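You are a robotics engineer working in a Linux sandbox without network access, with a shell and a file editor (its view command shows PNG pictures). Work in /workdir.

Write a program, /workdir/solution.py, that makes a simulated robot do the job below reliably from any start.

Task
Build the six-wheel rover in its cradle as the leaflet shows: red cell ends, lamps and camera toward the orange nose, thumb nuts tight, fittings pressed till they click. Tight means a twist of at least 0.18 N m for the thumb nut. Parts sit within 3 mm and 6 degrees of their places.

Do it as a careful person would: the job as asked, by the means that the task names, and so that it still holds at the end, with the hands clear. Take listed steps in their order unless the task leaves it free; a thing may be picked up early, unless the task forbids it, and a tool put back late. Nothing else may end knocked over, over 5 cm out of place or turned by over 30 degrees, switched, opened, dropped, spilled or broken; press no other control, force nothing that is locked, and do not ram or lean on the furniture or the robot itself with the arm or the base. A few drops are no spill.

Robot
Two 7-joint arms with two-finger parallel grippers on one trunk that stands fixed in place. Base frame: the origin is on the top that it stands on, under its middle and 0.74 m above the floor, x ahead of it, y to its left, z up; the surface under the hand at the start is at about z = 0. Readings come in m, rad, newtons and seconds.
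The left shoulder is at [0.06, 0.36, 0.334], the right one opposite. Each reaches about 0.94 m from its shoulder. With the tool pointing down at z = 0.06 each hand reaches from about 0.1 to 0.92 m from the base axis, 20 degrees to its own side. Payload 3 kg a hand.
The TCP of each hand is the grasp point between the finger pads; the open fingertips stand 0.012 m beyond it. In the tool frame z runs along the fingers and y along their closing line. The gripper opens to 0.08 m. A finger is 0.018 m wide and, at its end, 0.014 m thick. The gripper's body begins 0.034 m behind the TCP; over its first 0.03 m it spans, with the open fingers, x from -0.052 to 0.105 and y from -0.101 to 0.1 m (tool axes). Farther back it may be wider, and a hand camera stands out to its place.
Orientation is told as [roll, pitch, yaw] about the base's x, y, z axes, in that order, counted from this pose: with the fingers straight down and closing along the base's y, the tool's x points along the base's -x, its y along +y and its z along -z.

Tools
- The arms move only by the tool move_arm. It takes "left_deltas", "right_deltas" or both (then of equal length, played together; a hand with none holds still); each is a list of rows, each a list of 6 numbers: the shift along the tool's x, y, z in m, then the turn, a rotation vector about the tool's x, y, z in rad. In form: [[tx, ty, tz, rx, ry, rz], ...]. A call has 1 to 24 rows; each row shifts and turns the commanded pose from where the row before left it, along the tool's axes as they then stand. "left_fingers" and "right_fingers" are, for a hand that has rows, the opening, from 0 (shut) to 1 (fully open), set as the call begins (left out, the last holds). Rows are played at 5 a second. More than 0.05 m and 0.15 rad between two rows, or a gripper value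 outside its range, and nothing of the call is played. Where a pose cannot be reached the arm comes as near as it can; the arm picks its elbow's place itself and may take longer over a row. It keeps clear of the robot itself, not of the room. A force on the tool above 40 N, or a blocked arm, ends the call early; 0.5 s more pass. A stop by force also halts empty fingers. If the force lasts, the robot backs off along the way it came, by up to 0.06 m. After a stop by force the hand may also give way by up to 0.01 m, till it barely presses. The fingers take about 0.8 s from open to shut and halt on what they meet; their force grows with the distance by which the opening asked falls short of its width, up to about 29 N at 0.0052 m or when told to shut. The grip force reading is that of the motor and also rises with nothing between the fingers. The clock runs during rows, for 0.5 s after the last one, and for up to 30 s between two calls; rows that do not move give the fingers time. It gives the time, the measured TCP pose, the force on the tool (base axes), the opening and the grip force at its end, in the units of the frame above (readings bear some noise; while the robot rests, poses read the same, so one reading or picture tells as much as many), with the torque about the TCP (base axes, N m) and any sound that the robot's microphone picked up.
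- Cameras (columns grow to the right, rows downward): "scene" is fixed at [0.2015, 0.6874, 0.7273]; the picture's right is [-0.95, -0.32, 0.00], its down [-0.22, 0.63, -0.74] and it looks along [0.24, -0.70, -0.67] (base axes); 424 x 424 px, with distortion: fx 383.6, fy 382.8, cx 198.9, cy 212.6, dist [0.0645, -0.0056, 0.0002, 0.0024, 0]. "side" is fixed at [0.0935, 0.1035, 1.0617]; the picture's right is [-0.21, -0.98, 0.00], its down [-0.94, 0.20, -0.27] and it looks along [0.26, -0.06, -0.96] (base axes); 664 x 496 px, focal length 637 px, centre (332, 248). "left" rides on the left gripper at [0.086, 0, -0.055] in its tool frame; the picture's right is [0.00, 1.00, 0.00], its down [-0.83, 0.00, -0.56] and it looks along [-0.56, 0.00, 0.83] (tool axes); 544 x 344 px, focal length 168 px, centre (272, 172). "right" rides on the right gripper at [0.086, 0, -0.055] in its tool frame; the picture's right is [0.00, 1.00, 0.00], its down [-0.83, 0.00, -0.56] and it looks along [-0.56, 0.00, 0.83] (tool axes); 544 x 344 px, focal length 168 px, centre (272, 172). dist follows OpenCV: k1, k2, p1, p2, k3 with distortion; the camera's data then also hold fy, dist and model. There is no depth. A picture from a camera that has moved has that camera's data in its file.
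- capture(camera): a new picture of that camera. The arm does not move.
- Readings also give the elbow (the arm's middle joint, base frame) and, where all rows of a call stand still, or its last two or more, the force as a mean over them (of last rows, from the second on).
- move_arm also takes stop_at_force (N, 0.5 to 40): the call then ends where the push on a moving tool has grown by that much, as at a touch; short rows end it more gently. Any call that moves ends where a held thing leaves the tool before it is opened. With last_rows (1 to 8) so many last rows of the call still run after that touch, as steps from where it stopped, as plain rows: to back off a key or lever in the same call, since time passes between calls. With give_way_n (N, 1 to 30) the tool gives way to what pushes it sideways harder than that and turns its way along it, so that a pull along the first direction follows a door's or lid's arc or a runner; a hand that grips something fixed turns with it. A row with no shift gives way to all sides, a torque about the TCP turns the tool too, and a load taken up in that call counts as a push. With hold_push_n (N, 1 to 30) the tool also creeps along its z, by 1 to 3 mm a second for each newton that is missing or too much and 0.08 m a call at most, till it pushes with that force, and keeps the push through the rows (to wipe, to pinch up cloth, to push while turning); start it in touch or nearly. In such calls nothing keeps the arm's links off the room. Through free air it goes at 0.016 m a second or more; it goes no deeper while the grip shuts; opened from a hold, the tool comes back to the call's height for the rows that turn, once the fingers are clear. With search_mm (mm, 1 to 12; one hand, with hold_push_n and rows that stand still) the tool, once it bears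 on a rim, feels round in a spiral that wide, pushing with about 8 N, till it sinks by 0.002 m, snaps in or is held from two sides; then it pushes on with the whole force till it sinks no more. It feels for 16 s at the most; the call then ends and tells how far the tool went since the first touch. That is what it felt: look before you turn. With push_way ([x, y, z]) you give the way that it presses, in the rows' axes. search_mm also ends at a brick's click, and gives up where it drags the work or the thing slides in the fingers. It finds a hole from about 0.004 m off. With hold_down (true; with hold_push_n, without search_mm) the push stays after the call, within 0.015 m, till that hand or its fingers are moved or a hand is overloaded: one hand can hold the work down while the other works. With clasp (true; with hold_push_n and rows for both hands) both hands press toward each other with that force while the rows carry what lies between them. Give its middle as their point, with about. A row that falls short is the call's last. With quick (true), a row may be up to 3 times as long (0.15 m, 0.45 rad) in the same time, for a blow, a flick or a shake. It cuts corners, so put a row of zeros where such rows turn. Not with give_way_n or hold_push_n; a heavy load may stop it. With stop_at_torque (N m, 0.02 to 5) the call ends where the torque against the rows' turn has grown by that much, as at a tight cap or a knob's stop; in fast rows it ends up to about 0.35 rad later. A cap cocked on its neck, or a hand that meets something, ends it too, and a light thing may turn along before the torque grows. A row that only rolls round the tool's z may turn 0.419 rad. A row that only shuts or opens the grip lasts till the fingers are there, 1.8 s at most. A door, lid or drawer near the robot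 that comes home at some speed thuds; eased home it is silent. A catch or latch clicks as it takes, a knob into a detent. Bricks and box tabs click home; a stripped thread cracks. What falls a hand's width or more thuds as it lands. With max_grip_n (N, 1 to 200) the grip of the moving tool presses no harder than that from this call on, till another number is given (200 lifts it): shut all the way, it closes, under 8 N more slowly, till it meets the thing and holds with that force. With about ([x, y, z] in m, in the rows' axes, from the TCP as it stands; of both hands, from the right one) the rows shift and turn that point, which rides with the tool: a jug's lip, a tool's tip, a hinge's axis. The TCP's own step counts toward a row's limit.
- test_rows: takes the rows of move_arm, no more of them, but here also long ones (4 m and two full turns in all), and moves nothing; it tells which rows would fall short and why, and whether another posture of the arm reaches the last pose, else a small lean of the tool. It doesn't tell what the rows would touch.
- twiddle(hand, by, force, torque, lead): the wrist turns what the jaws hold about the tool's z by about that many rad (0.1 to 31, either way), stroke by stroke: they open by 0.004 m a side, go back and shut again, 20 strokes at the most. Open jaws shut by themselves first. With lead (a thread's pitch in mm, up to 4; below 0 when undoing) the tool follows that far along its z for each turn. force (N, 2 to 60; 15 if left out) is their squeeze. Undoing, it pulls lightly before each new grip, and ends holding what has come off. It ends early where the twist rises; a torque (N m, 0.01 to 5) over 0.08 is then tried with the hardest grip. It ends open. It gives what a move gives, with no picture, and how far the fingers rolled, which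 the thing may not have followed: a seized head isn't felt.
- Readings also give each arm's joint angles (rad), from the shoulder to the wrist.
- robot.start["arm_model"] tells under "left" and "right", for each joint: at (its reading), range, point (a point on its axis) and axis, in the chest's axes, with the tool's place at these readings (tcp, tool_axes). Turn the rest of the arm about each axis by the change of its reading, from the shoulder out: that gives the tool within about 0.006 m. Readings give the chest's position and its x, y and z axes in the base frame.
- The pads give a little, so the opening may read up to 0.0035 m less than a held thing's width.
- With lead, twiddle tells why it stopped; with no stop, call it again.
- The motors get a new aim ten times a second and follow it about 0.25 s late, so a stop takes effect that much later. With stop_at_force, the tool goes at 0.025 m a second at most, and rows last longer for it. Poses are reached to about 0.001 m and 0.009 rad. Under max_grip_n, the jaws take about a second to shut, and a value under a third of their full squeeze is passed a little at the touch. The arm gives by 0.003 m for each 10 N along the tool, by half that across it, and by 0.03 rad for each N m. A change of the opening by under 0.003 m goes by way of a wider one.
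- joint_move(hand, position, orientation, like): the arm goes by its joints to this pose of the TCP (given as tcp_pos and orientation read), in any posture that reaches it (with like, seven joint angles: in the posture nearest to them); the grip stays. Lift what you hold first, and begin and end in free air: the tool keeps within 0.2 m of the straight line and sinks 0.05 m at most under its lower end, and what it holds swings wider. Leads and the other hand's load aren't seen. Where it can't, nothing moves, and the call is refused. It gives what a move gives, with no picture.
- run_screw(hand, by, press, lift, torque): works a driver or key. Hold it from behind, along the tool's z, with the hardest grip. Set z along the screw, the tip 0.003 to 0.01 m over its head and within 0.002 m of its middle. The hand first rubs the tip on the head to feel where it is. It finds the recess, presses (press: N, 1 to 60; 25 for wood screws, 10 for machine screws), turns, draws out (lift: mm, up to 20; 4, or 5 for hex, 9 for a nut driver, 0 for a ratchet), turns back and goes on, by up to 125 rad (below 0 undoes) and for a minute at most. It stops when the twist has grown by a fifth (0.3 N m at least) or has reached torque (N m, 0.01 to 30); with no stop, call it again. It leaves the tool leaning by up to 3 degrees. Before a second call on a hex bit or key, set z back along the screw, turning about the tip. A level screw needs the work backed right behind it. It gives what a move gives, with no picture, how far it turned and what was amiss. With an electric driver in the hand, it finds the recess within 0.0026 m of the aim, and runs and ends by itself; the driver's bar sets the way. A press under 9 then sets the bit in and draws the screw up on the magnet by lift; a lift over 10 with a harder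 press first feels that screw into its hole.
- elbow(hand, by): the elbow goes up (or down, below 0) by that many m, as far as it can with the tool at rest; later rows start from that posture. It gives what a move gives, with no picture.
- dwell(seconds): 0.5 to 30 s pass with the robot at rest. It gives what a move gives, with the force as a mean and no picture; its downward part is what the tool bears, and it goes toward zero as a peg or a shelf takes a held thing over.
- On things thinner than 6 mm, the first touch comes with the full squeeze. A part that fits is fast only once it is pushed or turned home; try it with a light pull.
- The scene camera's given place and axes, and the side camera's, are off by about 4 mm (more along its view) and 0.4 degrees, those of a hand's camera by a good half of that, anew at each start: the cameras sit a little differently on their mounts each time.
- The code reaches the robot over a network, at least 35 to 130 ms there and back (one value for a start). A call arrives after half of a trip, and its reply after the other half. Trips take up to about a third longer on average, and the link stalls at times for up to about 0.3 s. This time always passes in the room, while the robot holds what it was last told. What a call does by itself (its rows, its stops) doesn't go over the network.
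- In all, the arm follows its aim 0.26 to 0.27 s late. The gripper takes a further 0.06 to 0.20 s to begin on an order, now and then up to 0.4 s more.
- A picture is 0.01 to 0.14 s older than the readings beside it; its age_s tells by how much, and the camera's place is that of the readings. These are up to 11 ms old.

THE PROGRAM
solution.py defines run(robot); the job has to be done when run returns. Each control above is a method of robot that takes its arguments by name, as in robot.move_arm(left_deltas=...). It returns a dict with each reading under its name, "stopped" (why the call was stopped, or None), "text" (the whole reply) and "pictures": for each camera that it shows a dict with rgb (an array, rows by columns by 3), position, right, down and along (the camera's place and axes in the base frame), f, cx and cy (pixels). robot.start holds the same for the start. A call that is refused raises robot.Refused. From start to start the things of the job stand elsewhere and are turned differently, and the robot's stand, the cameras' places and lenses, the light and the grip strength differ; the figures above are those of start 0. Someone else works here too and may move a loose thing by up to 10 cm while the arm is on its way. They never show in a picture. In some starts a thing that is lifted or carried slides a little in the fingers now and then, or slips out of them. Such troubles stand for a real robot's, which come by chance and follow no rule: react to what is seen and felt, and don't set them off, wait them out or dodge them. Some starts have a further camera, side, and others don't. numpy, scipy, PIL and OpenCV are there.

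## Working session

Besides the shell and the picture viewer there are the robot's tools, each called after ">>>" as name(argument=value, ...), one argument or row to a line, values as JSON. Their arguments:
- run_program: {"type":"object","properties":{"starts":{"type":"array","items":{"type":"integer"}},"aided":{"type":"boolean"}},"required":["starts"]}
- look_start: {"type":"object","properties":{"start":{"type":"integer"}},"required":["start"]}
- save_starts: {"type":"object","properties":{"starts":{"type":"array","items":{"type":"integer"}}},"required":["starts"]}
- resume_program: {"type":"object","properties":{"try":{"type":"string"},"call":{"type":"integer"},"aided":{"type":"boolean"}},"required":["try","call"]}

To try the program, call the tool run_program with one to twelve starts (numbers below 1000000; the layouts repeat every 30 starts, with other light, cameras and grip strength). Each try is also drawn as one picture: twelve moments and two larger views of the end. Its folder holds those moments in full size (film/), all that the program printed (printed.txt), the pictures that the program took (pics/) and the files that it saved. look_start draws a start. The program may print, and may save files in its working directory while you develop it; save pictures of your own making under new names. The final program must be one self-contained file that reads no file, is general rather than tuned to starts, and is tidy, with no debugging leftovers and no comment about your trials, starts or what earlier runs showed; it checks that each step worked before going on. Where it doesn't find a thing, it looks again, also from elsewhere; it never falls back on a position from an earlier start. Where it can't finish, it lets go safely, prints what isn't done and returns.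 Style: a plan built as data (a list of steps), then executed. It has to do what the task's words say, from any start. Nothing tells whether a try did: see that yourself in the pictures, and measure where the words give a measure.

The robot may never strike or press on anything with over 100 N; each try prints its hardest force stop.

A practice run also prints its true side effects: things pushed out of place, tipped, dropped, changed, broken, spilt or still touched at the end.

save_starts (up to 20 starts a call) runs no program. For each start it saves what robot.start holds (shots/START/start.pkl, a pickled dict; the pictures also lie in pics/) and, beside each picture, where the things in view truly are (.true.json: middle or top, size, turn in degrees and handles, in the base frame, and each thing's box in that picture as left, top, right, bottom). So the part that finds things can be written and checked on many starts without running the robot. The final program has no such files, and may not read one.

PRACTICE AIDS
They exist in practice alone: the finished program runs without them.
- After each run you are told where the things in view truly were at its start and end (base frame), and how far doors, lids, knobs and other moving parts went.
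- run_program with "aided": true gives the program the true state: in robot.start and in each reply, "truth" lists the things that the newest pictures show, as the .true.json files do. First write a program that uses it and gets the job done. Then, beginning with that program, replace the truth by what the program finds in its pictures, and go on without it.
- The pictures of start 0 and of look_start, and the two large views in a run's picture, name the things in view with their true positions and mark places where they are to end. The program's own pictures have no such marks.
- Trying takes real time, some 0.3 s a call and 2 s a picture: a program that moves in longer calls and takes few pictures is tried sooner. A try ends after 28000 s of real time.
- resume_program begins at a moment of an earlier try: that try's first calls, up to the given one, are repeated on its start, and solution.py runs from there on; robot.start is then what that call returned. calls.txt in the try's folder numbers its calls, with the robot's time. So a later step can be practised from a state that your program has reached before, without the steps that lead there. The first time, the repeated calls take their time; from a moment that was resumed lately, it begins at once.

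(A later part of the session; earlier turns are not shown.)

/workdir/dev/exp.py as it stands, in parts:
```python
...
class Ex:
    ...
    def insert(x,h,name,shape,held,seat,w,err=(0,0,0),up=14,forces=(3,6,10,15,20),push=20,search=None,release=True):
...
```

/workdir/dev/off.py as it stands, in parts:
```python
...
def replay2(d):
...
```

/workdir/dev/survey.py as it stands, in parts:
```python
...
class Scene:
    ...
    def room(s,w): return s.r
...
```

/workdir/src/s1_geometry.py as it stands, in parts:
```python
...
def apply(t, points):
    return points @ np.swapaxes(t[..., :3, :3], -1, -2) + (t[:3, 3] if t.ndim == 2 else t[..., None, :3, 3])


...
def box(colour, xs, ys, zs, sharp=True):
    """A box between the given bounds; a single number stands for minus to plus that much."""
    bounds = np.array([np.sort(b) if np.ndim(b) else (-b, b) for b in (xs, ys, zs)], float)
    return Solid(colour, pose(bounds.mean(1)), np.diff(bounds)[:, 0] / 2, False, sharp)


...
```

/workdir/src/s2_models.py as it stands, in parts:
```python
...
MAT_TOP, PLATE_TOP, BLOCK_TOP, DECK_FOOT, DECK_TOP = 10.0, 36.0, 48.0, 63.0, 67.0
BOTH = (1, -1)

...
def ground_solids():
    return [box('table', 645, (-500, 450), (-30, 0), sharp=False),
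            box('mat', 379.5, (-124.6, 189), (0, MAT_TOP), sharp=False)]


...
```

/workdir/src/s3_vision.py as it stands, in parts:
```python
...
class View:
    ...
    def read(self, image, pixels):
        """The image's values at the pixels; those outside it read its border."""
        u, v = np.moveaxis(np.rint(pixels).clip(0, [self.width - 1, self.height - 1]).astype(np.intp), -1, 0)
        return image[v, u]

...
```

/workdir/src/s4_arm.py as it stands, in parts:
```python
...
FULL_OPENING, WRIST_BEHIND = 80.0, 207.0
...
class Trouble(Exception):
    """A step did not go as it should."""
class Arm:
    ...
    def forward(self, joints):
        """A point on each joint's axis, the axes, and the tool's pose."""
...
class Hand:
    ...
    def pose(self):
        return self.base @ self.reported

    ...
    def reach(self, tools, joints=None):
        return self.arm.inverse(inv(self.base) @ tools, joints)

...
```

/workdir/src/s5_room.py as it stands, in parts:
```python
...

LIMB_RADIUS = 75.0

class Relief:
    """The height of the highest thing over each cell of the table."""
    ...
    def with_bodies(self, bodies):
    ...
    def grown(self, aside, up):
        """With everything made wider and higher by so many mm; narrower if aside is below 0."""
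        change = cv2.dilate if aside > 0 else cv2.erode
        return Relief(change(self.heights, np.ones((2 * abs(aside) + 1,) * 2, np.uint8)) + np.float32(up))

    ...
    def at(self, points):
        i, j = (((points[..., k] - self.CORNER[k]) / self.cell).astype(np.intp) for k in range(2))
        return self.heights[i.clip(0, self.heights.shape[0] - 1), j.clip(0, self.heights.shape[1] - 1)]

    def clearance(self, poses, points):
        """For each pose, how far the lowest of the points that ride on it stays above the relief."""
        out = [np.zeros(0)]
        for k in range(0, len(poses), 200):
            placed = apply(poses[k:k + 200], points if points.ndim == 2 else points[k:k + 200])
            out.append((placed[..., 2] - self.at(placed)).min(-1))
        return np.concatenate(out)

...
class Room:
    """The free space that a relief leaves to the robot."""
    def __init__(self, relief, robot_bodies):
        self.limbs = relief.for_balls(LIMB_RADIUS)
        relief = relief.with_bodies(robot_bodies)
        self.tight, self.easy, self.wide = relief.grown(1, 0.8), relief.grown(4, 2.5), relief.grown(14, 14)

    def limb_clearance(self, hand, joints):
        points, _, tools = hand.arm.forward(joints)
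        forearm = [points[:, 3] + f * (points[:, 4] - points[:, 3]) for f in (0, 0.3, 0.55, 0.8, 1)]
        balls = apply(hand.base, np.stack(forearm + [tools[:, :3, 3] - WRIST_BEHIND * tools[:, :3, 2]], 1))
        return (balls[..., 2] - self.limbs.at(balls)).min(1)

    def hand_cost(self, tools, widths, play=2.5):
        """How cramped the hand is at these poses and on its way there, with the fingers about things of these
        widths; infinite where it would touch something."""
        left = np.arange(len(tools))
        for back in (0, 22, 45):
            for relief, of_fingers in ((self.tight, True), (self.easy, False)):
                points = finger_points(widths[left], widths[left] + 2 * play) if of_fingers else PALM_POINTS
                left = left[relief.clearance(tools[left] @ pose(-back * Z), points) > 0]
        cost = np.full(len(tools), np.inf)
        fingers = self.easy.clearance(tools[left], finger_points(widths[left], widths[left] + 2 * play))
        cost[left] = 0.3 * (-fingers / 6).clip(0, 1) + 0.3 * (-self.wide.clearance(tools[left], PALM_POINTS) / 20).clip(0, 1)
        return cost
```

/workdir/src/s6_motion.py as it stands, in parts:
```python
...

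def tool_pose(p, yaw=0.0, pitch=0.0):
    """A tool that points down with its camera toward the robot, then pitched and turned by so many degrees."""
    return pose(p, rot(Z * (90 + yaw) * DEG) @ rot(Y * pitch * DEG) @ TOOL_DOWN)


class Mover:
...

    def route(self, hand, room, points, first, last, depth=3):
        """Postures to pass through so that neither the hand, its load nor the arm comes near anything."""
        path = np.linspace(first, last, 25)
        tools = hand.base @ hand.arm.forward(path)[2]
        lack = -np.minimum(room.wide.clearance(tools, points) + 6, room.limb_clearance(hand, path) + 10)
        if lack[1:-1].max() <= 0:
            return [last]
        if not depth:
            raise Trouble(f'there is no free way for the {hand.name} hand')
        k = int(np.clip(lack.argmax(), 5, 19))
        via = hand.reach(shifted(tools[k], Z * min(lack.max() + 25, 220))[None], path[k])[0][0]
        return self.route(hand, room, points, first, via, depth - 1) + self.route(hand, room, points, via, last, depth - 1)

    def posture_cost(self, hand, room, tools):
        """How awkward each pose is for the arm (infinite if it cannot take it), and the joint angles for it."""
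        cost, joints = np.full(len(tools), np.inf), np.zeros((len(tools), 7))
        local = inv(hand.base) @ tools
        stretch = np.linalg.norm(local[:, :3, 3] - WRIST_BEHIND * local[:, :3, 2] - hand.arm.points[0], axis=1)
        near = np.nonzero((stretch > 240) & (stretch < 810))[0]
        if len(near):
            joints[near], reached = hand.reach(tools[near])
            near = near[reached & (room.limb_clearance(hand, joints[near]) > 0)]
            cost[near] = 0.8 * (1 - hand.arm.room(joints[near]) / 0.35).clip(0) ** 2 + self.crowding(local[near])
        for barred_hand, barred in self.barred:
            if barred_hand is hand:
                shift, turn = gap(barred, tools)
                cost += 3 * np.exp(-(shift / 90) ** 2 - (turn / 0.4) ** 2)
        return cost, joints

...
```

View /workdir/v/a.png

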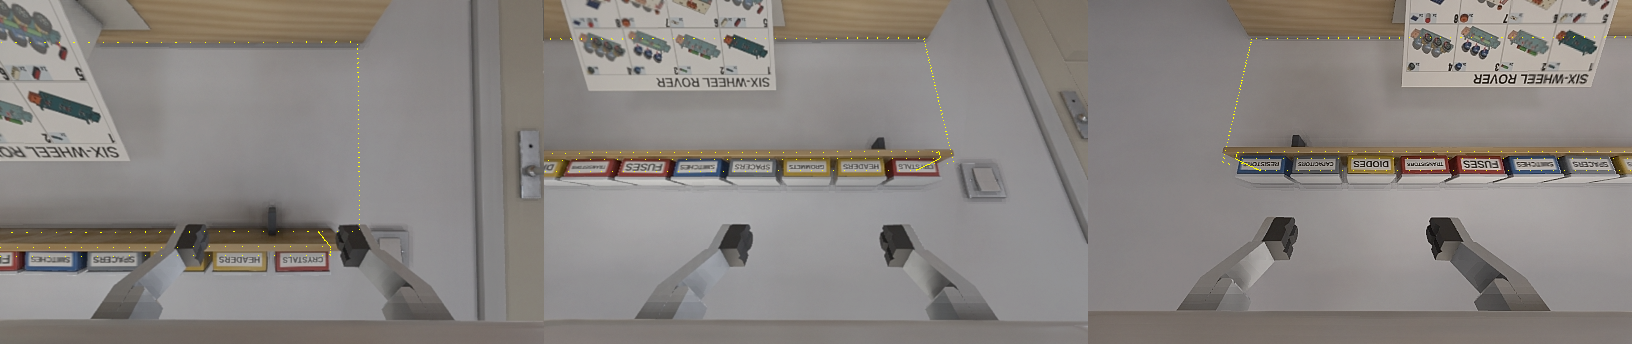

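```bash
cd /workdir; python3 - <<'E'
s=open('/workdir/src/s5_room.py').read()
a=s.index('    def limb_clearance'); b=s.index('    def hand_cost')
s=s[:a]+'''    def limb_clearance(self, hand, joints):
        """How far the arm stays from the things on the table, the wall and the shelf on it."""
        points, _, tools = hand.arm.forward(joints)
        forearm = [points[:, 3] + f * (points[:, 4] - points[:, 3]) for f in (0, 0.3, 0.55, 0.8, 1)]
        wrist = [tools[:, :3, 3] - back * tools[:, :3, 2] for back in (WRIST_BEHIND, WRIST_BEHIND + 40, 70)]
        balls = apply(hand.base, np.stack(forearm + wrist, 1))
        _, y, z = np.moveaxis(balls, -1, 0)
        to_shelf = np.hypot((SHELF_FRONT - y).clip(0), np.maximum(SHELF_FOOT - z, z - SHELF_TOP).clip(0))
        behind = np.minimum(to_shelf, WALL - y) - np.r_[[LIMB_RADIUS] * 7, PALM_RADIUS]
        return np.minimum((z - self.limbs.at(balls))[:, :-1].min(1), behind.min(1))

'''+s[b:]
s=s.replace("LIMB_RADIUS = 75.0","LIMB_RADIUS, PALM_RADIUS = 75.0, 118.0")
s=s.replace('''        relief = relief.with_bodies(robot_bodies)
        self.tight, self.easy, self.wide = relief.grown(1, 0.8), relief.grown(4, 2.5), relief.grown(14, 14)
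''','''        self.wide = relief.grown(14, 14)
        relief = relief.with_bodies(robot_bodies)
        self.tight, self.easy = relief.grown(1, 0.8), relief.grown(4, 2.5)
''')
open('/workdir/src/s5_room.py','w').write(s)
g=open('/workdir/src/s2_models.py').read()
g=g.replace("BOTH = (1, -1)","WALL, SHELF_FRONT, SHELF_FOOT, SHELF_TOP = 438.0, 357.0, 360.0, 490.0\nBOTH = (1, -1)")
g=g.replace("box('table', 645, (-500, 450)","box('table', 645, (-500, WALL)")
open('/workdir/src/s2_models.py','w').write(g)
m=open('/workdir/src/s6_motion.py').read()
a=m.index('    def route'); b=m.index('    def posture_cost')
m=m[:a]+'''    def route(self, hand, room, points, first, last, depth=3):
        """Postures to pass through so that neither the hand, its load nor the arm comes near anything."""
        def lack(a, b):
            path = np.linspace(a, b, 25)[1:-1]
            return -np.minimum(room.wide.clearance(hand.base @ hand.arm.forward(path)[2], points) + 6,
                               room.limb_clearance(hand, path) + 6)

        lacks = lack(first, last)
        if lacks.max() <= 0:
            return [last]
        worst = first + np.clip((lacks.argmax() + 1) / 24, 0.25, 0.75) * (last - first)
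        vias, reached = hand.reach(pose(DETOURS) @ hand.base @ hand.arm.forward(worst[None])[2], worst)
        if not depth or not reached.any():
            raise Trouble(f'there is no free way for the {hand.name} hand')
        tried = []
        for via in vias[reached]:
            tried.append(max(lack(first, via).max(), lack(via, last).max()))
            if tried[-1] <= 0:
                return [via, last]
        via = vias[reached][np.argmin(tried)]
        return self.route(hand, room, points, first, via, depth - 1) + self.route(hand, room, points, via, last, depth - 1)

'''+m[b:]
m=m.replace("\n\n\ndef tool_pose","\nDETOURS = sorted(((0, -back, up) for back in (0, 70, 150) for up in (15, 40, 80, 130, 200)), key=np.linalg.norm)\n\n\ndef tool_pose")
open('/workdir/src/s6_motion.py','w').write(m)
E
cat > solution.py <<'E'
import sys; sys.path.insert(0,'/workdir/dev')
from survey import run
E
cat > dev/t23.py <<'E'
from off import *
from s6_motion import *
from rec import calls
n,H,V=replay2('020_start29'); h=H['left']
print(h.joints, Room(Relief(),[]).limb_clearance(h,h.joints[None]))
E
cd dev; python3 t23.py
```

```text
[ 0.38  0.28  0.    2.06 -0.09  1.19 -0.18] [-28.9]
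```

>>> run_program(
  starts=[2,4,5,7,8,10,17,24,25,26,28,29],
  aided=true,
)

```text
start 2: the program ran to its end; ended at 59 s after 47 calls; force stops 0; side effects: none; picture: runs/022_start2/film.png
truly, at the start (base frame, m): rover deck middle [0.495, 0.05, 0.036], turned -90.0 degrees; sample canister middle [0.451, -0.136, 0.027], turned -37.0 degrees; green cell middle [0.364, 0.378, 0.019], turned -90.0 degrees; green cell middle [0.231, 0.414, 0.019], turned -7.0 degrees; yellow wheel unit middle [0.214, 0.297, 0.029], turned -114.0 degrees; yellow wheel unit middle [0.234, 0.149, 0.039], turned 161.0 degrees; yellow wheel unit middle [0.655, 0.371, 0.023], turned -150.0 degrees; blue wheel unit middle [0.265, -0.198, 0.039], turned -101.0 degrees; blue wheel unit middle [0.337, -0.225, 0.039], turned -90.0 degrees; blue wheel unit middle [0.272, -0.294, 0.039], turned 90.0 degrees; headlamp bar middle [0.231, 0.033, 0.019], turned -143.0 degrees; rear bumper middle [0.447, 0.207, 0.018], turned -36.0 degrees; thumb nut middle [0.477, 0.355, 0.017], turned 57.0 degrees; thumb nut middle [0.426, 0.361, 0.017], turned 114.0 degrees; camera mast middle [0.5, -0.13, 0.055], turned -90.0 degrees; rover camera middle [0.226, -0.059, 0.021], turned -97.0 degrees
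truly, at the end (base frame, m): rover deck middle [0.495, 0.05, 0.036], turned -90.0 degrees; sample canister middle [0.451, -0.136, 0.027], turned -37.0 degrees; green cell middle [0.364, 0.378, 0.019], turned -90.0 degrees; green cell middle [0.231, 0.414, 0.019], turned -7.0 degrees; yellow wheel unit middle [0.214, 0.297, 0.029], turned -114.0 degrees; yellow wheel unit middle [0.234, 0.149, 0.039], turned 161.0 degrees; yellow wheel unit middle [0.655, 0.371, 0.023], turned -150.0 degrees; blue wheel unit middle [0.265, -0.198, 0.039], turned -101.0 degrees; blue wheel unit middle [0.337, -0.225, 0.039], turned -90.0 degrees; blue wheel unit middle [0.272, -0.294, 0.039], turned 90.0 degrees; headlamp bar middle [0.231, 0.033, 0.019], turned -143.0 degrees; rear bumper middle [0.447, 0.207, 0.018], turned -36.0 degrees; thumb nut middle [0.477, 0.355, 0.017], turned 57.0 degrees; thumb nut middle [0.426, 0.361, 0.017], turned 114.0 degrees; camera mast middle [0.5, -0.13, 0.055], turned -90.0 degrees; rover camera middle [0.226, -0.059, 0.021], turned -97.0 degrees

start 4: the program ran to its end; ended at 59 s after 47 calls; force stops 0; side effects: none; picture: runs/022_start4/film.png
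truly, at the start (base frame, m): rover deck middle [0.495, 0.05, 0.036], turned -90.0 degrees; sample canister middle [0.267, -0.042, 0.027], turned 157.0 degrees; green cell middle [0.235, 0.391, 0.019], turned -125.0 degrees; green cell middle [0.451, 0.394, 0.019], turned -50.0 degrees; yellow wheel unit middle [0.358, 0.326, 0.039], turned 64.0 degrees; yellow wheel unit middle [0.25, 0.032, 0.039], turned 85.0 degrees; yellow wheel unit middle [0.241, 0.31, 0.039], turned 94.0 degrees; blue wheel unit middle [0.407, -0.206, 0.039], turned 179.0 degrees; blue wheel unit middle [0.251, -0.233, 0.039], turned 88.0 degrees; blue wheel unit middle [0.566, -0.31, 0.026], turned -93.0 degrees; headlamp bar middle [0.563, -0.202, 0.009], turned 174.0 degrees; rear bumper middle [0.562, 0.326, 0.014], turned 132.0 degrees; thumb nut middle [0.453, 0.275, 0.017], turned 69.0 degrees; thumb nut middle [0.553, 0.398, 0.012], turned -29.0 degrees; camera mast middle [0.5, -0.13, 0.055], turned -90.0 degrees; rover camera middle [0.267, -0.337, 0.019], turned 120.0 degrees
truly, at the end (base frame, m): rover deck middle [0.495, 0.05, 0.036], turned -90.0 degrees; sample canister middle [0.267, -0.042, 0.027], turned 157.0 degrees; green cell middle [0.235, 0.391, 0.019], turned -125.0 degrees; green cell middle [0.451, 0.394, 0.019], turned -50.0 degrees; yellow wheel unit middle [0.358, 0.326, 0.039], turned 64.0 degrees; yellow wheel unit middle [0.25, 0.032, 0.039], turned 85.0 degrees; yellow wheel unit middle [0.241, 0.31, 0.039], turned 94.0 degrees; blue wheel unit middle [0.407, -0.206, 0.039], turned 179.0 degrees; blue wheel unit middle [0.251, -0.233, 0.039], turned 88.0 degrees; blue wheel unit middle [0.566, -0.31, 0.026], turned -93.0 degrees; headlamp bar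 middle [0.563, -0.202, 0.009], turned 174.0 degrees; rear bumper middle [0.562, 0.326, 0.014], turned 132.0 degrees; thumb nut middle [0.453, 0.275, 0.017], turned 69.0 degrees; thumb nut middle [0.553, 0.398, 0.012], turned -29.0 degrees; camera mast middle [0.5, -0.13, 0.055], turned -90.0 degrees; rover camera middle [0.267, -0.337, 0.019], turned 120.0 degrees

start 5: the program crashed; ended at 4 s after 3 calls; force stops 0; side effects: none; picture: runs/022_start5/film.png
truly, at the start (base frame, m): rover deck middle [0.495, -0.05, 0.036], turned -90.0 degrees; sample canister middle [0.23, -0.089, 0.027], turned -48.0 degrees; green cell middle [0.376, 0.27, 0.019], turned -10.0 degrees; green cell middle [0.205, 0.216, 0.009], turned -77.0 degrees; yellow wheel unit middle [0.204, 0.039, 0.03], turned -115.0 degrees; yellow wheel unit middle [0.239, 0.299, 0.039], turned -10.0 degrees; yellow wheel unit middle [0.488, 0.301, 0.039], turned -106.0 degrees; blue wheel unit middle [0.255, -0.421, 0.039], turned -84.0 degrees; blue wheel unit middle [0.226, -0.253, 0.029], turned 94.0 degrees; blue wheel unit middle [0.392, -0.305, 0.039], turned 171.0 degrees; headlamp bar middle [0.513, -0.326, 0.019], turned -71.0 degrees; rear bumper middle [0.544, 0.204, 0.018], turned -21.0 degrees; thumb nut middle [0.582, 0.27, 0.007], turned -146.0 degrees; thumb nut middle [0.58, 0.324, 0.007], turned 55.0 degrees; camera mast middle [0.5, -0.23, 0.055], turned -90.0 degrees; rover camera middle [0.582, -0.348, 0.011], turned 98.0 degrees
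truly, at the end (base frame, m): rover deck middle [0.495, -0.05, 0.036], turned -90.0 degrees; sample canister middle [0.23, -0.089, 0.027], turned -48.0 degrees; green cell middle [0.376, 0.27, 0.019], turned -10.0 degrees; green cell middle [0.205, 0.216, 0.009], turned -77.0 degrees; yellow wheel unit middle [0.204, 0.039, 0.03], turned -115.0 degrees; yellow wheel unit middle [0.239, 0.299, 0.039], turned -10.0 degrees; yellow wheel unit middle [0.488, 0.301, 0.039], turned -106.0 degrees; blue wheel unit middle [0.255, -0.421, 0.039], turned -84.0 degrees; blue wheel unit middle [0.226, -0.253, 0.029], turned 94.0 degrees; blue wheel unit middle [0.392, -0.305, 0.039], turned 171.0 degrees; headlamp bar middle [0.513, -0.326, 0.019], turned -71.0 degrees; rear bumper middle [0.544, 0.204, 0.018], turned -21.0 degrees; thumb nut middle [0.582, 0.27, 0.007], turned -146.0 degrees; thumb nut middle [0.58, 0.324, 0.007], turned 55.0 degrees; camera mast middle [0.5, -0.23, 0.055], turned -90.0 degrees; rover camera middle [0.582, -0.348, 0.011], turned 98.0 degrees
Traceback (most recent call last):
  File "/workdir/dev/survey.py", line 18, in run
    mv.travel(h,h.base@pose((400,-50*e,300),rot(Y*0.5)@TOOL_DOWN)); vs=[h.look()]
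    ~~~~~~~~~^^^^^^^^^^^^^^^^^^^^^^^^^^^^^^^^^^^^^^^^^^^^^^^^^^^^^
  File "/workdir/src/s6_motion.py", line 44, in travel
    for via in self.route(hand, room, points, hand.joints, hand.reach(end[None], joints)[0][0]):
               ~~~~~~~~~~^^^^^^^^^^^^^^^^^^^^^^^^^^^^^^^^^^^^^^^^^^^^^^^^^^^^^^^^^^^^^^^^^^^^^^
  File "/workdir/src/s6_motion.py", line 91, in route
    return self.route(hand, room, points, first, via, depth - 1) + self.route(hand, room, points, via, last, depth - 1)
           ~~~~~~~~~~^^^^^^^^^^^^^^^^^^^^^^^^^^^^^^^^^^^^^^^^^^^
  File "/workdir/src/s6_motion.py", line 91, in route
    return self.route(hand, room, points, first, via, depth - 1) + self.route(hand, room, points, via, last, depth - 1)
           ~~~~~~~~~~^^^^^^^^^^^^^^^^^^^^^^^^^^^^^^^^^^^^^^^^^^^
  File "/workdir/src/s6_motion.py", line 91, in route
    return self.route(hand, room, points, first, via, depth - 1) + self.route(hand, room, points, via, last, depth - 1)
           ~~~~~~~~~~^^^^^^^^^^^^^^^^^^^^^^^^^^^^^^^^^^^^^^^^^^^
  File "/workdir/src/s6_motion.py", line 84, in route
    raise Trouble(f'there is no free way for the {hand.name} hand')
s4_arm.Trouble: there is no free way for the left hand

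start 7: the program ran to its end; ended at 56 s after 46 calls; force stops 0; side effects: none; picture: runs/022_start7/film.png
truly, at the start (base frame, m): rover deck middle [0.495, -0.05, 0.036], turned -90.0 degrees; sample canister middle [0.397, -0.226, 0.027], turned -169.0 degrees; green cell middle [0.487, 0.268, 0.019], turned -127.0 degrees; green cell middle [0.583, 0.29, 0.009], turned -81.0 degrees; yellow wheel unit middle [0.236, 0.266, 0.039], turned 45.0 degrees; yellow wheel unit middle [0.396, 0.267, 0.039], turned 90.0 degrees; yellow wheel unit middle [0.238, 0.121, 0.039], turned -39.0 degrees; blue wheel unit middle [0.407, -0.289, 0.039], turned 114.0 degrees; blue wheel unit middle [0.337, -0.325, 0.039], turned -90.0 degrees; blue wheel unit middle [0.142, -0.235, 0.023], turned -138.0 degrees; headlamp bar middle [0.269, -0.348, 0.019], turned -85.0 degrees; rear bumper middle [0.268, -0.038, 0.018], turned 164.0 degrees; thumb nut middle [0.401, 0.132, 0.017], turned -3.0 degrees; thumb nut middle [0.584, 0.216, 0.007], turned -20.0 degrees; camera mast middle [0.5, -0.23, 0.055], turned -90.0 degrees; rover camera middle [0.552, -0.332, 0.019], turned 87.0 degrees
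truly, at the end (base frame, m): rover deck middle [0.495, -0.05, 0.036], turned -90.0 degrees; sample canister middle [0.397, -0.226, 0.027], turned -169.0 degrees; green cell middle [0.487, 0.268, 0.019], turned -127.0 degrees; green cell middle [0.583, 0.29, 0.009], turned -81.0 degrees; yellow wheel unit middle [0.236, 0.266, 0.039], turned 45.0 degrees; yellow wheel unit middle [0.396, 0.267, 0.039], turned 90.0 degrees; yellow wheel unit middle [0.238, 0.121, 0.039], turned -39.0 degrees; blue wheel unit middle [0.407, -0.289, 0.039], turned 114.0 degrees; blue wheel unit middle [0.337, -0.325, 0.039], turned -90.0 degrees; blue wheel unit middle [0.142, -0.235, 0.023], turned -138.0 degrees; headlamp bar middle [0.269, -0.348, 0.019], turned -85.0 degrees; rear bumper middle [0.268, -0.038, 0.018], turned 164.0 degrees; thumb nut middle [0.401, 0.132, 0.017], turned -3.0 degrees; thumb nut middle [0.584, 0.216, 0.007], turned -20.0 degrees; camera mast middle [0.5, -0.23, 0.055], turned -90.0 degrees; rover camera middle [0.552, -0.332, 0.019], turned 87.0 degrees

start 8: the program ran to its end; ended at 57 s after 47 calls; force stops 0; side effects: none; picture: runs/022_start8/film.png
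truly, at the start (base frame, m): rover deck middle [0.495, 0.05, 0.036], turned -90.0 degrees; sample canister middle [0.38, -0.227, 0.027], turned 97.0 degrees; green cell middle [0.456, 0.21, 0.019], turned -107.0 degrees; green cell middle [0.556, 0.317, 0.016], turned 15.0 degrees; yellow wheel unit middle [0.187, 0.301, 0.025], turned 76.0 degrees; yellow wheel unit middle [0.37, 0.323, 0.039], turned 79.0 degrees; yellow wheel unit middle [0.23, 0.394, 0.039], turned 61.0 degrees; blue wheel unit middle [0.235, -0.177, 0.039], turned 106.0 degrees; blue wheel unit middle [0.176, -0.071, 0.023], turned -105.0 degrees; blue wheel unit middle [0.238, -0.354, 0.023], turned -84.0 degrees; headlamp bar middle [0.235, 0.079, 0.019], turned -44.0 degrees; rear bumper middle [0.413, 0.143, 0.018], turned -5.0 degrees; thumb nut middle [0.394, 0.406, 0.017], turned -87.0 degrees; thumb nut middle [0.394, 0.255, 0.017], turned -112.0 degrees; camera mast middle [0.5, -0.13, 0.055], turned -90.0 degrees; rover camera middle [0.361, -0.297, 0.021], turned -20.0 degrees
truly, at the end (base frame, m): rover deck middle [0.495, 0.05, 0.036], turned -90.0 degrees; sample canister middle [0.38, -0.227, 0.027], turned 97.0 degrees; green cell middle [0.456, 0.21, 0.019], turned -107.0 degrees; green cell middle [0.556, 0.317, 0.016], turned 15.0 degrees; yellow wheel unit middle [0.187, 0.301, 0.025], turned 76.0 degrees; yellow wheel unit middle [0.37, 0.323, 0.039], turned 79.0 degrees; yellow wheel unit middle [0.23, 0.394, 0.039], turned 61.0 degrees; blue wheel unit middle [0.235, -0.177, 0.039], turned 106.0 degrees; blue wheel unit middle [0.176, -0.071, 0.023], turned -105.0 degrees; blue wheel unit middle [0.238, -0.354, 0.023], turned -84.0 degrees; headlamp bar middle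 [0.235, 0.079, 0.019], turned -44.0 degrees; rear bumper middle [0.413, 0.143, 0.018], turned -5.0 degrees; thumb nut middle [0.394, 0.406, 0.017], turned -87.0 degrees; thumb nut middle [0.394, 0.255, 0.017], turned -112.0 degrees; camera mast middle [0.5, -0.13, 0.055], turned -90.0 degrees; rover camera middle [0.361, -0.297, 0.021], turned -20.0 degrees

start 10: the program crashed; ended at 5 s after 3 calls; force stops 0; side effects: none; picture: runs/022_start10/film.png
truly, at the start (base frame, m): rover deck middle [0.495, 0.0, 0.036], turned -90.0 degrees; sample canister middle [0.399, -0.396, 0.017], turned -99.0 degrees; green cell middle [0.463, 0.359, 0.019], turned 26.0 degrees; green cell middle [0.468, 0.279, 0.019], turned 55.0 degrees; yellow wheel unit middle [0.229, 0.26, 0.027], turned -89.0 degrees; yellow wheel unit middle [0.173, 0.181, 0.025], turned -141.0 degrees; yellow wheel unit middle [0.57, 0.353, 0.023], turned 74.0 degrees; blue wheel unit middle [0.149, -0.038, 0.023], turned -40.0 degrees; blue wheel unit middle [0.598, -0.254, 0.023], turned 123.0 degrees; blue wheel unit middle [0.486, -0.327, 0.039], turned -152.0 degrees; headlamp bar middle [0.216, 0.037, 0.017], turned -65.0 degrees; rear bumper middle [0.469, 0.154, 0.018], turned -145.0 degrees; thumb nut middle [0.359, 0.364, 0.017], turned 70.0 degrees; thumb nut middle [0.352, 0.226, 0.017], turned -147.0 degrees; camera mast middle [0.5, -0.18, 0.055], turned -90.0 degrees; rover camera middle [0.567, -0.388, 0.011], turned 53.0 degrees
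truly, at the end (base frame, m): rover deck middle [0.495, 0.0, 0.036], turned -90.0 degrees; sample canister middle [0.399, -0.396, 0.017], turned -99.0 degrees; green cell middle [0.463, 0.359, 0.019], turned 26.0 degrees; green cell middle [0.468, 0.279, 0.019], turned 55.0 degrees; yellow wheel unit middle [0.229, 0.26, 0.027], turned -89.0 degrees; yellow wheel unit middle [0.173, 0.181, 0.025], turned -141.0 degrees; yellow wheel unit middle [0.57, 0.353, 0.023], turned 74.0 degrees; blue wheel unit middle [0.149, -0.038, 0.023], turned -40.0 degrees; blue wheel unit middle [0.598, -0.254, 0.023], turned 123.0 degrees; blue wheel unit middle [0.486, -0.327, 0.039], turned -152.0 degrees; headlamp bar middle [0.216, 0.037, 0.017], turned -65.0 degrees; rear bumper middle [0.469, 0.154, 0.018], turned -145.0 degrees; thumb nut middle [0.359, 0.364, 0.017], turned 70.0 degrees; thumb nut middle [0.352, 0.226, 0.017], turned -147.0 degrees; camera mast middle [0.5, -0.18, 0.055], turned -90.0 degrees; rover camera middle [0.567, -0.388, 0.011], turned 53.0 degrees
Traceback (most recent call last):
  File "/workdir/dev/survey.py", line 18, in run
    mv.travel(h,h.base@pose((400,-50*e,300),rot(Y*0.5)@TOOL_DOWN)); vs=[h.look()]
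    ~~~~~~~~~^^^^^^^^^^^^^^^^^^^^^^^^^^^^^^^^^^^^^^^^^^^^^^^^^^^^^
  File "/workdir/src/s6_motion.py", line 44, in travel
    for via in self.route(hand, room, points, hand.joints, hand.reach(end[None], joints)[0][0]):
               ~~~~~~~~~~^^^^^^^^^^^^^^^^^^^^^^^^^^^^^^^^^^^^^^^^^^^^^^^^^^^^^^^^^^^^^^^^^^^^^^
  File "/workdir/src/s6_motion.py", line 91, in route
    return self.route(hand, room, points, first, via, depth - 1) + self.route(hand, room, points, via, last, depth - 1)
           ~~~~~~~~~~^^^^^^^^^^^^^^^^^^^^^^^^^^^^^^^^^^^^^^^^^^^
  File "/workdir/src/s6_motion.py", line 91, in route
    return self.route(hand, room, points, first, via, depth - 1) + self.route(hand, room, points, via, last, depth - 1)
           ~~~~~~~~~~^^^^^^^^^^^^^^^^^^^^^^^^^^^^^^^^^^^^^^^^^^^
  File "/workdir/src/s6_motion.py", line 91, in route
    return self.route(hand, room, points, first, via, depth - 1) + self.route(hand, room, points, via, last, depth - 1)
           ~~~~~~~~~~^^^^^^^^^^^^^^^^^^^^^^^^^^^^^^^^^^^^^^^^^^^
  File "/workdir/src/s6_motion.py", line 84, in route
    raise Trouble(f'there is no free way for the {hand.name} hand')
s4_arm.Trouble: there is no free way for the left hand

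start 17: the program ran to its end; ended at 69 s after 50 calls; force stops 0; side effects: none; picture: runs/022_start17/film.png
truly, at the start (base frame, m): rover deck middle [0.495, 0.1, 0.036], turned -90.0 degrees; sample canister middle [0.358, -0.087, 0.027], turned -33.0 degrees; green cell middle [0.236, 0.268, 0.019], turned -61.0 degrees; green cell middle [0.482, 0.275, 0.019], turned -161.0 degrees; yellow wheel unit middle [0.313, 0.303, 0.039], turned -90.0 degrees; yellow wheel unit middle [0.168, 0.443, 0.023], turned 56.0 degrees; yellow wheel unit middle [0.497, 0.376, 0.039], turned 178.0 degrees; blue wheel unit middle [0.572, -0.28, 0.024], turned -56.0 degrees; blue wheel unit middle [0.179, -0.101, 0.023], turned -114.0 degrees; blue wheel unit middle [0.267, -0.199, 0.039], turned 77.0 degrees; headlamp bar middle [0.362, -0.262, 0.019], turned -24.0 degrees; rear bumper middle [0.373, 0.404, 0.018], turned -151.0 degrees; thumb nut middle [0.269, 0.193, 0.017], turned -171.0 degrees; thumb nut middle [0.596, 0.438, 0.007], turned 150.0 degrees; camera mast middle [0.5, -0.08, 0.055], turned -90.0 degrees; rover camera middle [0.432, -0.303, 0.011], turned 61.0 degrees
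truly, at the end (base frame, m): rover deck middle [0.495, 0.1, 0.036], turned -90.0 degrees; sample canister middle [0.358, -0.087, 0.027], turned -33.0 degrees; green cell middle [0.236, 0.268, 0.019], turned -61.0 degrees; green cell middle [0.482, 0.275, 0.019], turned -161.0 degrees; yellow wheel unit middle [0.313, 0.303, 0.039], turned -90.0 degrees; yellow wheel unit middle [0.168, 0.443, 0.023], turned 56.0 degrees; yellow wheel unit middle [0.497, 0.376, 0.039], turned 178.0 degrees; blue wheel unit middle [0.572, -0.28, 0.024], turned -56.0 degrees; blue wheel unit middle [0.179, -0.101, 0.023], turned -114.0 degrees; blue wheel unit middle [0.267, -0.199, 0.039], turned 77.0 degrees; headlamp bar middle [0.362, -0.262, 0.019], turned -24.0 degrees; rear bumper middle [0.373, 0.404, 0.018], turned -151.0 degrees; thumb nut middle [0.269, 0.193, 0.017], turned -171.0 degrees; thumb nut middle [0.596, 0.438, 0.007], turned 150.0 degrees; camera mast middle [0.5, -0.08, 0.055], turned -90.0 degrees; rover camera middle [0.432, -0.303, 0.011], turned 61.0 degrees

start 24: the program ran to its end; ended at 57 s after 47 calls; force stops 0; side effects: none; picture: runs/022_start24/film.png
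truly, at the start (base frame, m): rover deck middle [0.495, 0.05, 0.036], turned -90.0 degrees; sample canister middle [0.263, -0.246, 0.027], turned 38.0 degrees; green cell middle [0.207, 0.257, 0.015], turned 166.0 degrees; green cell middle [0.599, 0.452, 0.009], turned -29.0 degrees; yellow wheel unit middle [0.579, 0.299, 0.023], turned -103.0 degrees; yellow wheel unit middle [0.272, 0.386, 0.039], turned 161.0 degrees; yellow wheel unit middle [0.419, 0.393, 0.039], turned 137.0 degrees; blue wheel unit middle [0.42, -0.214, 0.039], turned -95.0 degrees; blue wheel unit middle [0.175, -0.042, 0.023], turned -149.0 degrees; blue wheel unit middle [0.353, -0.393, 0.023], turned -50.0 degrees; headlamp bar middle [0.403, -0.107, 0.019], turned 77.0 degrees; rear bumper middle [0.211, 0.038, 0.014], turned -26.0 degrees; thumb nut middle [0.51, 0.213, 0.017], turned -51.0 degrees; thumb nut middle [0.247, 0.113, 0.017], turned -124.0 degrees; camera mast middle [0.5, -0.13, 0.055], turned -90.0 degrees; rover camera middle [0.408, -0.349, 0.016], turned -17.0 degrees
truly, at the end (base frame, m): rover deck middle [0.495, 0.05, 0.036], turned -90.0 degrees; sample canister middle [0.263, -0.246, 0.027], turned 38.0 degrees; green cell middle [0.207, 0.257, 0.015], turned 166.0 degrees; green cell middle [0.599, 0.452, 0.009], turned -29.0 degrees; yellow wheel unit middle [0.579, 0.299, 0.023], turned -103.0 degrees; yellow wheel unit middle [0.272, 0.386, 0.039], turned 161.0 degrees; yellow wheel unit middle [0.419, 0.393, 0.039], turned 137.0 degrees; blue wheel unit middle [0.42, -0.214, 0.039], turned -95.0 degrees; blue wheel unit middle [0.175, -0.042, 0.023], turned -149.0 degrees; blue wheel unit middle [0.353, -0.393, 0.023], turned -50.0 degrees; headlamp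 bar middle [0.403, -0.107, 0.019], turned 77.0 degrees; rear bumper middle [0.211, 0.038, 0.014], turned -26.0 degrees; thumb nut middle [0.51, 0.213, 0.017], turned -51.0 degrees; thumb nut middle [0.247, 0.113, 0.017], turned -124.0 degrees; camera mast middle [0.5, -0.13, 0.055], turned -90.0 degrees; rover camera middle [0.408, -0.349, 0.016], turned -17.0 degrees

start 25: the program ran to its end; ended at 59 s after 47 calls; force stops 0; side effects: none; picture: runs/022_start25/film.png
truly, at the start (base frame, m): rover deck middle [0.495, -0.05, 0.036], turned -90.0 degrees; sample canister middle [0.537, -0.456, 0.017], turned 177.0 degrees; green cell middle [0.229, 0.318, 0.019], turned 16.0 degrees; green cell middle [0.246, 0.126, 0.019], turned -130.0 degrees; yellow wheel unit middle [0.609, 0.21, 0.025], turned -92.0 degrees; yellow wheel unit middle [0.233, 0.025, 0.039], turned 20.0 degrees; yellow wheel unit middle [0.376, 0.218, 0.033], turned 145.0 degrees; blue wheel unit middle [0.191, -0.205, 0.023], turned -105.0 degrees; blue wheel unit middle [0.224, -0.291, 0.039], turned -42.0 degrees; blue wheel unit middle [0.382, -0.275, 0.039], turned 15.0 degrees; headlamp bar middle [0.294, -0.454, 0.009], turned 83.0 degrees; rear bumper middle [0.236, 0.249, 0.018], turned -162.0 degrees; thumb nut middle [0.464, 0.239, 0.017], turned 139.0 degrees; thumb nut middle [0.554, 0.301, 0.009], turned 148.0 degrees; camera mast middle [0.5, -0.23, 0.055], turned -90.0 degrees; rover camera middle [0.419, -0.409, 0.021], turned 142.0 degrees
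truly, at the end (base frame, m): rover deck middle [0.495, -0.05, 0.036], turned -90.0 degrees; sample canister middle [0.537, -0.456, 0.017], turned 177.0 degrees; green cell middle [0.229, 0.318, 0.019], turned 16.0 degrees; green cell middle [0.246, 0.126, 0.019], turned -130.0 degrees; yellow wheel unit middle [0.609, 0.21, 0.025], turned -92.0 degrees; yellow wheel unit middle [0.233, 0.025, 0.039], turned 20.0 degrees; yellow wheel unit middle [0.376, 0.218, 0.033], turned 145.0 degrees; blue wheel unit middle [0.191, -0.205, 0.023], turned -105.0 degrees; blue wheel unit middle [0.224, -0.291, 0.039], turned -42.0 degrees; blue wheel unit middle [0.382, -0.275, 0.039], turned 15.0 degrees; headlamp bar middle [0.294, -0.454, 0.009], turned 83.0 degrees; rear bumper middle [0.236, 0.249, 0.018], turned -162.0 degrees; thumb nut middle [0.464, 0.239, 0.017], turned 139.0 degrees; thumb nut middle [0.554, 0.301, 0.009], turned 148.0 degrees; camera mast middle [0.5, -0.23, 0.055], turned -90.0 degrees; rover camera middle [0.419, -0.409, 0.021], turned 142.0 degrees

start 26: the program crashed; ended at 5 s after 3 calls; force stops 0; side effects: none; picture: runs/022_start26/film.png
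truly, at the start (base frame, m): rover deck middle [0.495, 0.05, 0.036], turned -90.0 degrees; sample canister middle [0.584, -0.319, 0.017], turned 117.0 degrees; green cell middle [0.415, 0.291, 0.019], turned -90.0 degrees; green cell middle [0.256, 0.327, 0.019], turned 66.0 degrees; yellow wheel unit middle [0.123, 0.065, 0.025], turned -26.0 degrees; yellow wheel unit middle [0.578, 0.359, 0.026], turned -130.0 degrees; yellow wheel unit middle [0.259, 0.212, 0.039], turned 2.0 degrees; blue wheel unit middle [0.161, -0.105, 0.025], turned -79.0 degrees; blue wheel unit middle [0.419, -0.144, 0.039], turned 108.0 degrees; blue wheel unit middle [0.487, -0.264, 0.039], turned 12.0 degrees; headlamp bar middle [0.277, 0.098, 0.019], turned -6.0 degrees; rear bumper middle [0.416, 0.154, 0.018], turned -20.0 degrees; thumb nut middle [0.406, 0.419, 0.017], turned -171.0 degrees; thumb nut middle [0.255, 0.396, 0.017], turned 164.0 degrees; camera mast middle [0.5, -0.13, 0.055], turned -90.0 degrees; rover camera middle [0.508, -0.358, 0.011], turned -167.0 degrees
truly, at the end (base frame, m): rover deck middle [0.495, 0.05, 0.036], turned -90.0 degrees; sample canister middle [0.584, -0.319, 0.017], turned 117.0 degrees; green cell middle [0.415, 0.291, 0.019], turned -90.0 degrees; green cell middle [0.256, 0.327, 0.019], turned 66.0 degrees; yellow wheel unit middle [0.123, 0.065, 0.025], turned -26.0 degrees; yellow wheel unit middle [0.578, 0.359, 0.026], turned -130.0 degrees; yellow wheel unit middle [0.259, 0.212, 0.039], turned 2.0 degrees; blue wheel unit middle [0.161, -0.105, 0.025], turned -79.0 degrees; blue wheel unit middle [0.419, -0.144, 0.039], turned 108.0 degrees; blue wheel unit middle [0.487, -0.264, 0.039], turned 12.0 degrees; headlamp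 bar middle [0.277, 0.098, 0.019], turned -6.0 degrees; rear bumper middle [0.416, 0.154, 0.018], turned -20.0 degrees; thumb nut middle [0.406, 0.419, 0.017], turned -171.0 degrees; thumb nut middle [0.255, 0.396, 0.017], turned 164.0 degrees; camera mast middle [0.5, -0.13, 0.055], turned -90.0 degrees; rover camera middle [0.508, -0.358, 0.011], turned -167.0 degrees
Traceback (most recent call last):
  File "/workdir/dev/survey.py", line 18, in run
    mv.travel(h,h.base@pose((400,-50*e,300),rot(Y*0.5)@TOOL_DOWN)); vs=[h.look()]
    ~~~~~~~~~^^^^^^^^^^^^^^^^^^^^^^^^^^^^^^^^^^^^^^^^^^^^^^^^^^^^^
  File "/workdir/src/s6_motion.py", line 44, in travel
    for via in self.route(hand, room, points, hand.joints, hand.reach(end[None], joints)[0][0]):
               ~~~~~~~~~~^^^^^^^^^^^^^^^^^^^^^^^^^^^^^^^^^^^^^^^^^^^^^^^^^^^^^^^^^^^^^^^^^^^^^^
  File "/workdir/src/s6_motion.py", line 91, in route
    return self.route(hand, room, points, first, via, depth - 1) + self.route(hand, room, points, via, last, depth - 1)
           ~~~~~~~~~~^^^^^^^^^^^^^^^^^^^^^^^^^^^^^^^^^^^^^^^^^^^
  File "/workdir/src/s6_motion.py", line 91, in route
    return self.route(hand, room, points, first, via, depth - 1) + self.route(hand, room, points, via, last, depth - 1)
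           ~~~~~~~~~~^^^^^^^^^^^^^^^^^^^^^^^^^^^^^^^^^^^^^^^^^^^
  File "/workdir/src/s6_motion.py", line 91, in route
    return self.route(hand, room, points, first, via, depth - 1) + self.route(hand, room, points, via, last, depth - 1)
           ~~~~~~~~~~^^^^^^^^^^^^^^^^^^^^^^^^^^^^^^^^^^^^^^^^^^^
  File "/workdir/src/s6_motion.py", line 84, in route
    raise Trouble(f'there is no free way for the {hand.name} hand')
s4_arm.Trouble: there is no free way for the left hand

start 28: the program ran to its end; ended at 60 s after 46 calls; force stops 0; side effects: none; picture: runs/022_start28/film.png
truly, at the start (base frame, m): rover deck middle [0.479, 0.028, 0.036], turned 92.0 degrees; sample canister middle [0.387, -0.368, 0.017], turned -147.0 degrees; green cell middle [0.296, 0.253, 0.019], turned -101.0 degrees; green cell middle [0.407, 0.197, 0.019], turned 129.0 degrees; yellow wheel unit middle [0.197, 0.23, 0.023], turned 162.0 degrees; yellow wheel unit middle [0.251, 0.085, 0.039], turned -62.0 degrees; yellow wheel unit middle [0.313, 0.397, 0.039], turned -90.0 degrees; blue wheel unit middle [0.189, 0.028, 0.025], turned -119.0 degrees; blue wheel unit middle [0.37, -0.17, 0.039], turned -88.0 degrees; blue wheel unit middle [0.293, -0.332, 0.039], turned 41.0 degrees; headlamp bar middle [0.238, -0.219, 0.019], turned 1.0 degrees; rear bumper middle [0.226, 0.392, 0.018], turned 47.0 degrees; thumb nut middle [0.433, 0.303, 0.017], turned 18.0 degrees; thumb nut middle [0.523, 0.325, 0.017], turned -1.0 degrees; camera mast middle [0.5, -0.13, 0.055], turned -90.0 degrees; rover camera middle [0.485, -0.362, 0.011], turned -176.0 degrees
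truly, at the end (base frame, m): rover deck middle [0.479, 0.028, 0.036], turned 92.0 degrees; sample canister middle [0.387, -0.368, 0.017], turned -147.0 degrees; green cell middle [0.296, 0.253, 0.019], turned -101.0 degrees; green cell middle [0.407, 0.197, 0.019], turned 129.0 degrees; yellow wheel unit middle [0.197, 0.23, 0.023], turned 162.0 degrees; yellow wheel unit middle [0.251, 0.085, 0.039], turned -62.0 degrees; yellow wheel unit middle [0.313, 0.397, 0.039], turned -90.0 degrees; blue wheel unit middle [0.189, 0.028, 0.025], turned -119.0 degrees; blue wheel unit middle [0.37, -0.17, 0.039], turned -88.0 degrees; blue wheel unit middle [0.293, -0.332, 0.039], turned 41.0 degrees; headlamp bar middle [0.238, -0.219, 0.019], turned 1.0 degrees; rear bumper middle [0.226, 0.392, 0.018], turned 47.0 degrees; thumb nut middle [0.433, 0.303, 0.017], turned 18.0 degrees; thumb nut middle [0.523, 0.325, 0.017], turned -1.0 degrees; camera mast middle [0.5, -0.13, 0.055], turned -90.0 degrees; rover camera middle [0.485, -0.362, 0.011], turned -176.0 degrees

start 29: the program crashed; ended at 4 s after 3 calls; force stops 0; side effects: none; picture: runs/022_start29/film.png
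truly, at the start (base frame, m): rover deck middle [0.445, -0.1, 0.036], turned -90.0 degrees; sample canister middle [0.21, -0.23, 0.027], turned 6.0 degrees; green cell middle [0.416, 0.198, 0.019], turned 2.0 degrees; green cell middle [0.206, -0.077, 0.019], turned -17.0 degrees; yellow wheel unit middle [0.189, 0.226, 0.039], turned -110.0 degrees; yellow wheel unit middle [0.318, 0.112, 0.033], turned 56.0 degrees; yellow wheel unit middle [0.09, 0.065, 0.029], turned -172.0 degrees; blue wheel unit middle [0.21, -0.41, 0.039], turned -112.0 degrees; blue wheel unit middle [0.298, -0.448, 0.039], turned -119.0 degrees; blue wheel unit middle [0.199, -0.159, 0.039], turned -148.0 degrees; headlamp bar middle [0.161, -0.277, 0.016], turned -71.0 degrees; rear bumper middle [0.526, 0.218, 0.008], turned 142.0 degrees; thumb nut middle [0.434, 0.056, 0.017], turned -176.0 degrees; thumb nut middle [0.43, 0.272, 0.017], turned 19.0 degrees; camera mast middle [0.45, -0.28, 0.055], turned -90.0 degrees; rover camera middle [0.399, -0.281, 0.021], turned -91.0 degrees
truly, at the end (base frame, m): rover deck middle [0.445, -0.1, 0.036], turned -90.0 degrees; sample canister middle [0.21, -0.23, 0.027], turned 6.0 degrees; green cell middle [0.416, 0.198, 0.019], turned 2.0 degrees; green cell middle [0.206, -0.077, 0.019], turned -17.0 degrees; yellow wheel unit middle [0.189, 0.226, 0.039], turned -110.0 degrees; yellow wheel unit middle [0.318, 0.112, 0.033], turned 56.0 degrees; yellow wheel unit middle [0.09, 0.065, 0.029], turned -172.0 degrees; blue wheel unit middle [0.21, -0.41, 0.039], turned -112.0 degrees; blue wheel unit middle [0.298, -0.448, 0.039], turned -119.0 degrees; blue wheel unit middle [0.199, -0.159, 0.039], turned -148.0 degrees; headlamp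 bar middle [0.161, -0.277, 0.016], turned -71.0 degrees; rear bumper middle [0.526, 0.218, 0.008], turned 142.0 degrees; thumb nut middle [0.434, 0.056, 0.017], turned -176.0 degrees; thumb nut middle [0.43, 0.272, 0.017], turned 19.0 degrees; camera mast middle [0.45, -0.28, 0.055], turned -90.0 degrees; rover camera middle [0.399, -0.281, 0.021], turned -91.0 degrees
Traceback (most recent call last):
  File "/workdir/dev/survey.py", line 18, in run
    mv.travel(h,h.base@pose((400,-50*e,300),rot(Y*0.5)@TOOL_DOWN)); vs=[h.look()]
    ~~~~~~~~~^^^^^^^^^^^^^^^^^^^^^^^^^^^^^^^^^^^^^^^^^^^^^^^^^^^^^
  File "/workdir/src/s6_motion.py", line 44, in travel
    for via in self.route(hand, room, points, hand.joints, hand.reach(end[None], joints)[0][0]):
               ~~~~~~~~~~^^^^^^^^^^^^^^^^^^^^^^^^^^^^^^^^^^^^^^^^^^^^^^^^^^^^^^^^^^^^^^^^^^^^^^
  File "/workdir/src/s6_motion.py", line 91, in route
    return self.route(hand, room, points, first, via, depth - 1) + self.route(hand, room, points, via, last, depth - 1)
           ~~~~~~~~~~^^^^^^^^^^^^^^^^^^^^^^^^^^^^^^^^^^^^^^^^^^^
  File "/workdir/src/s6_motion.py", line 91, in route
    return self.route(hand, room, points, first, via, depth - 1) + self.route(hand, room, points, via, last, depth - 1)
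           ~~~~~~~~~~^^^^^^^^^^^^^^^^^^^^^^^^^^^^^^^^^^^^^^^^^^^
  File "/workdir/src/s6_motion.py", line 91, in route
    return self.route(hand, room, points, first, via, depth - 1) + self.route(hand, room, points, via, last, depth - 1)
           ~~~~~~~~~~^^^^^^^^^^^^^^^^^^^^^^^^^^^^^^^^^^^^^^^^^^^
  File "/workdir/src/s6_motion.py", line 84, in route
    raise Trouble(f'there is no free way for the {hand.name} hand')
s4_arm.Trouble: there is no free way for the left hand
```

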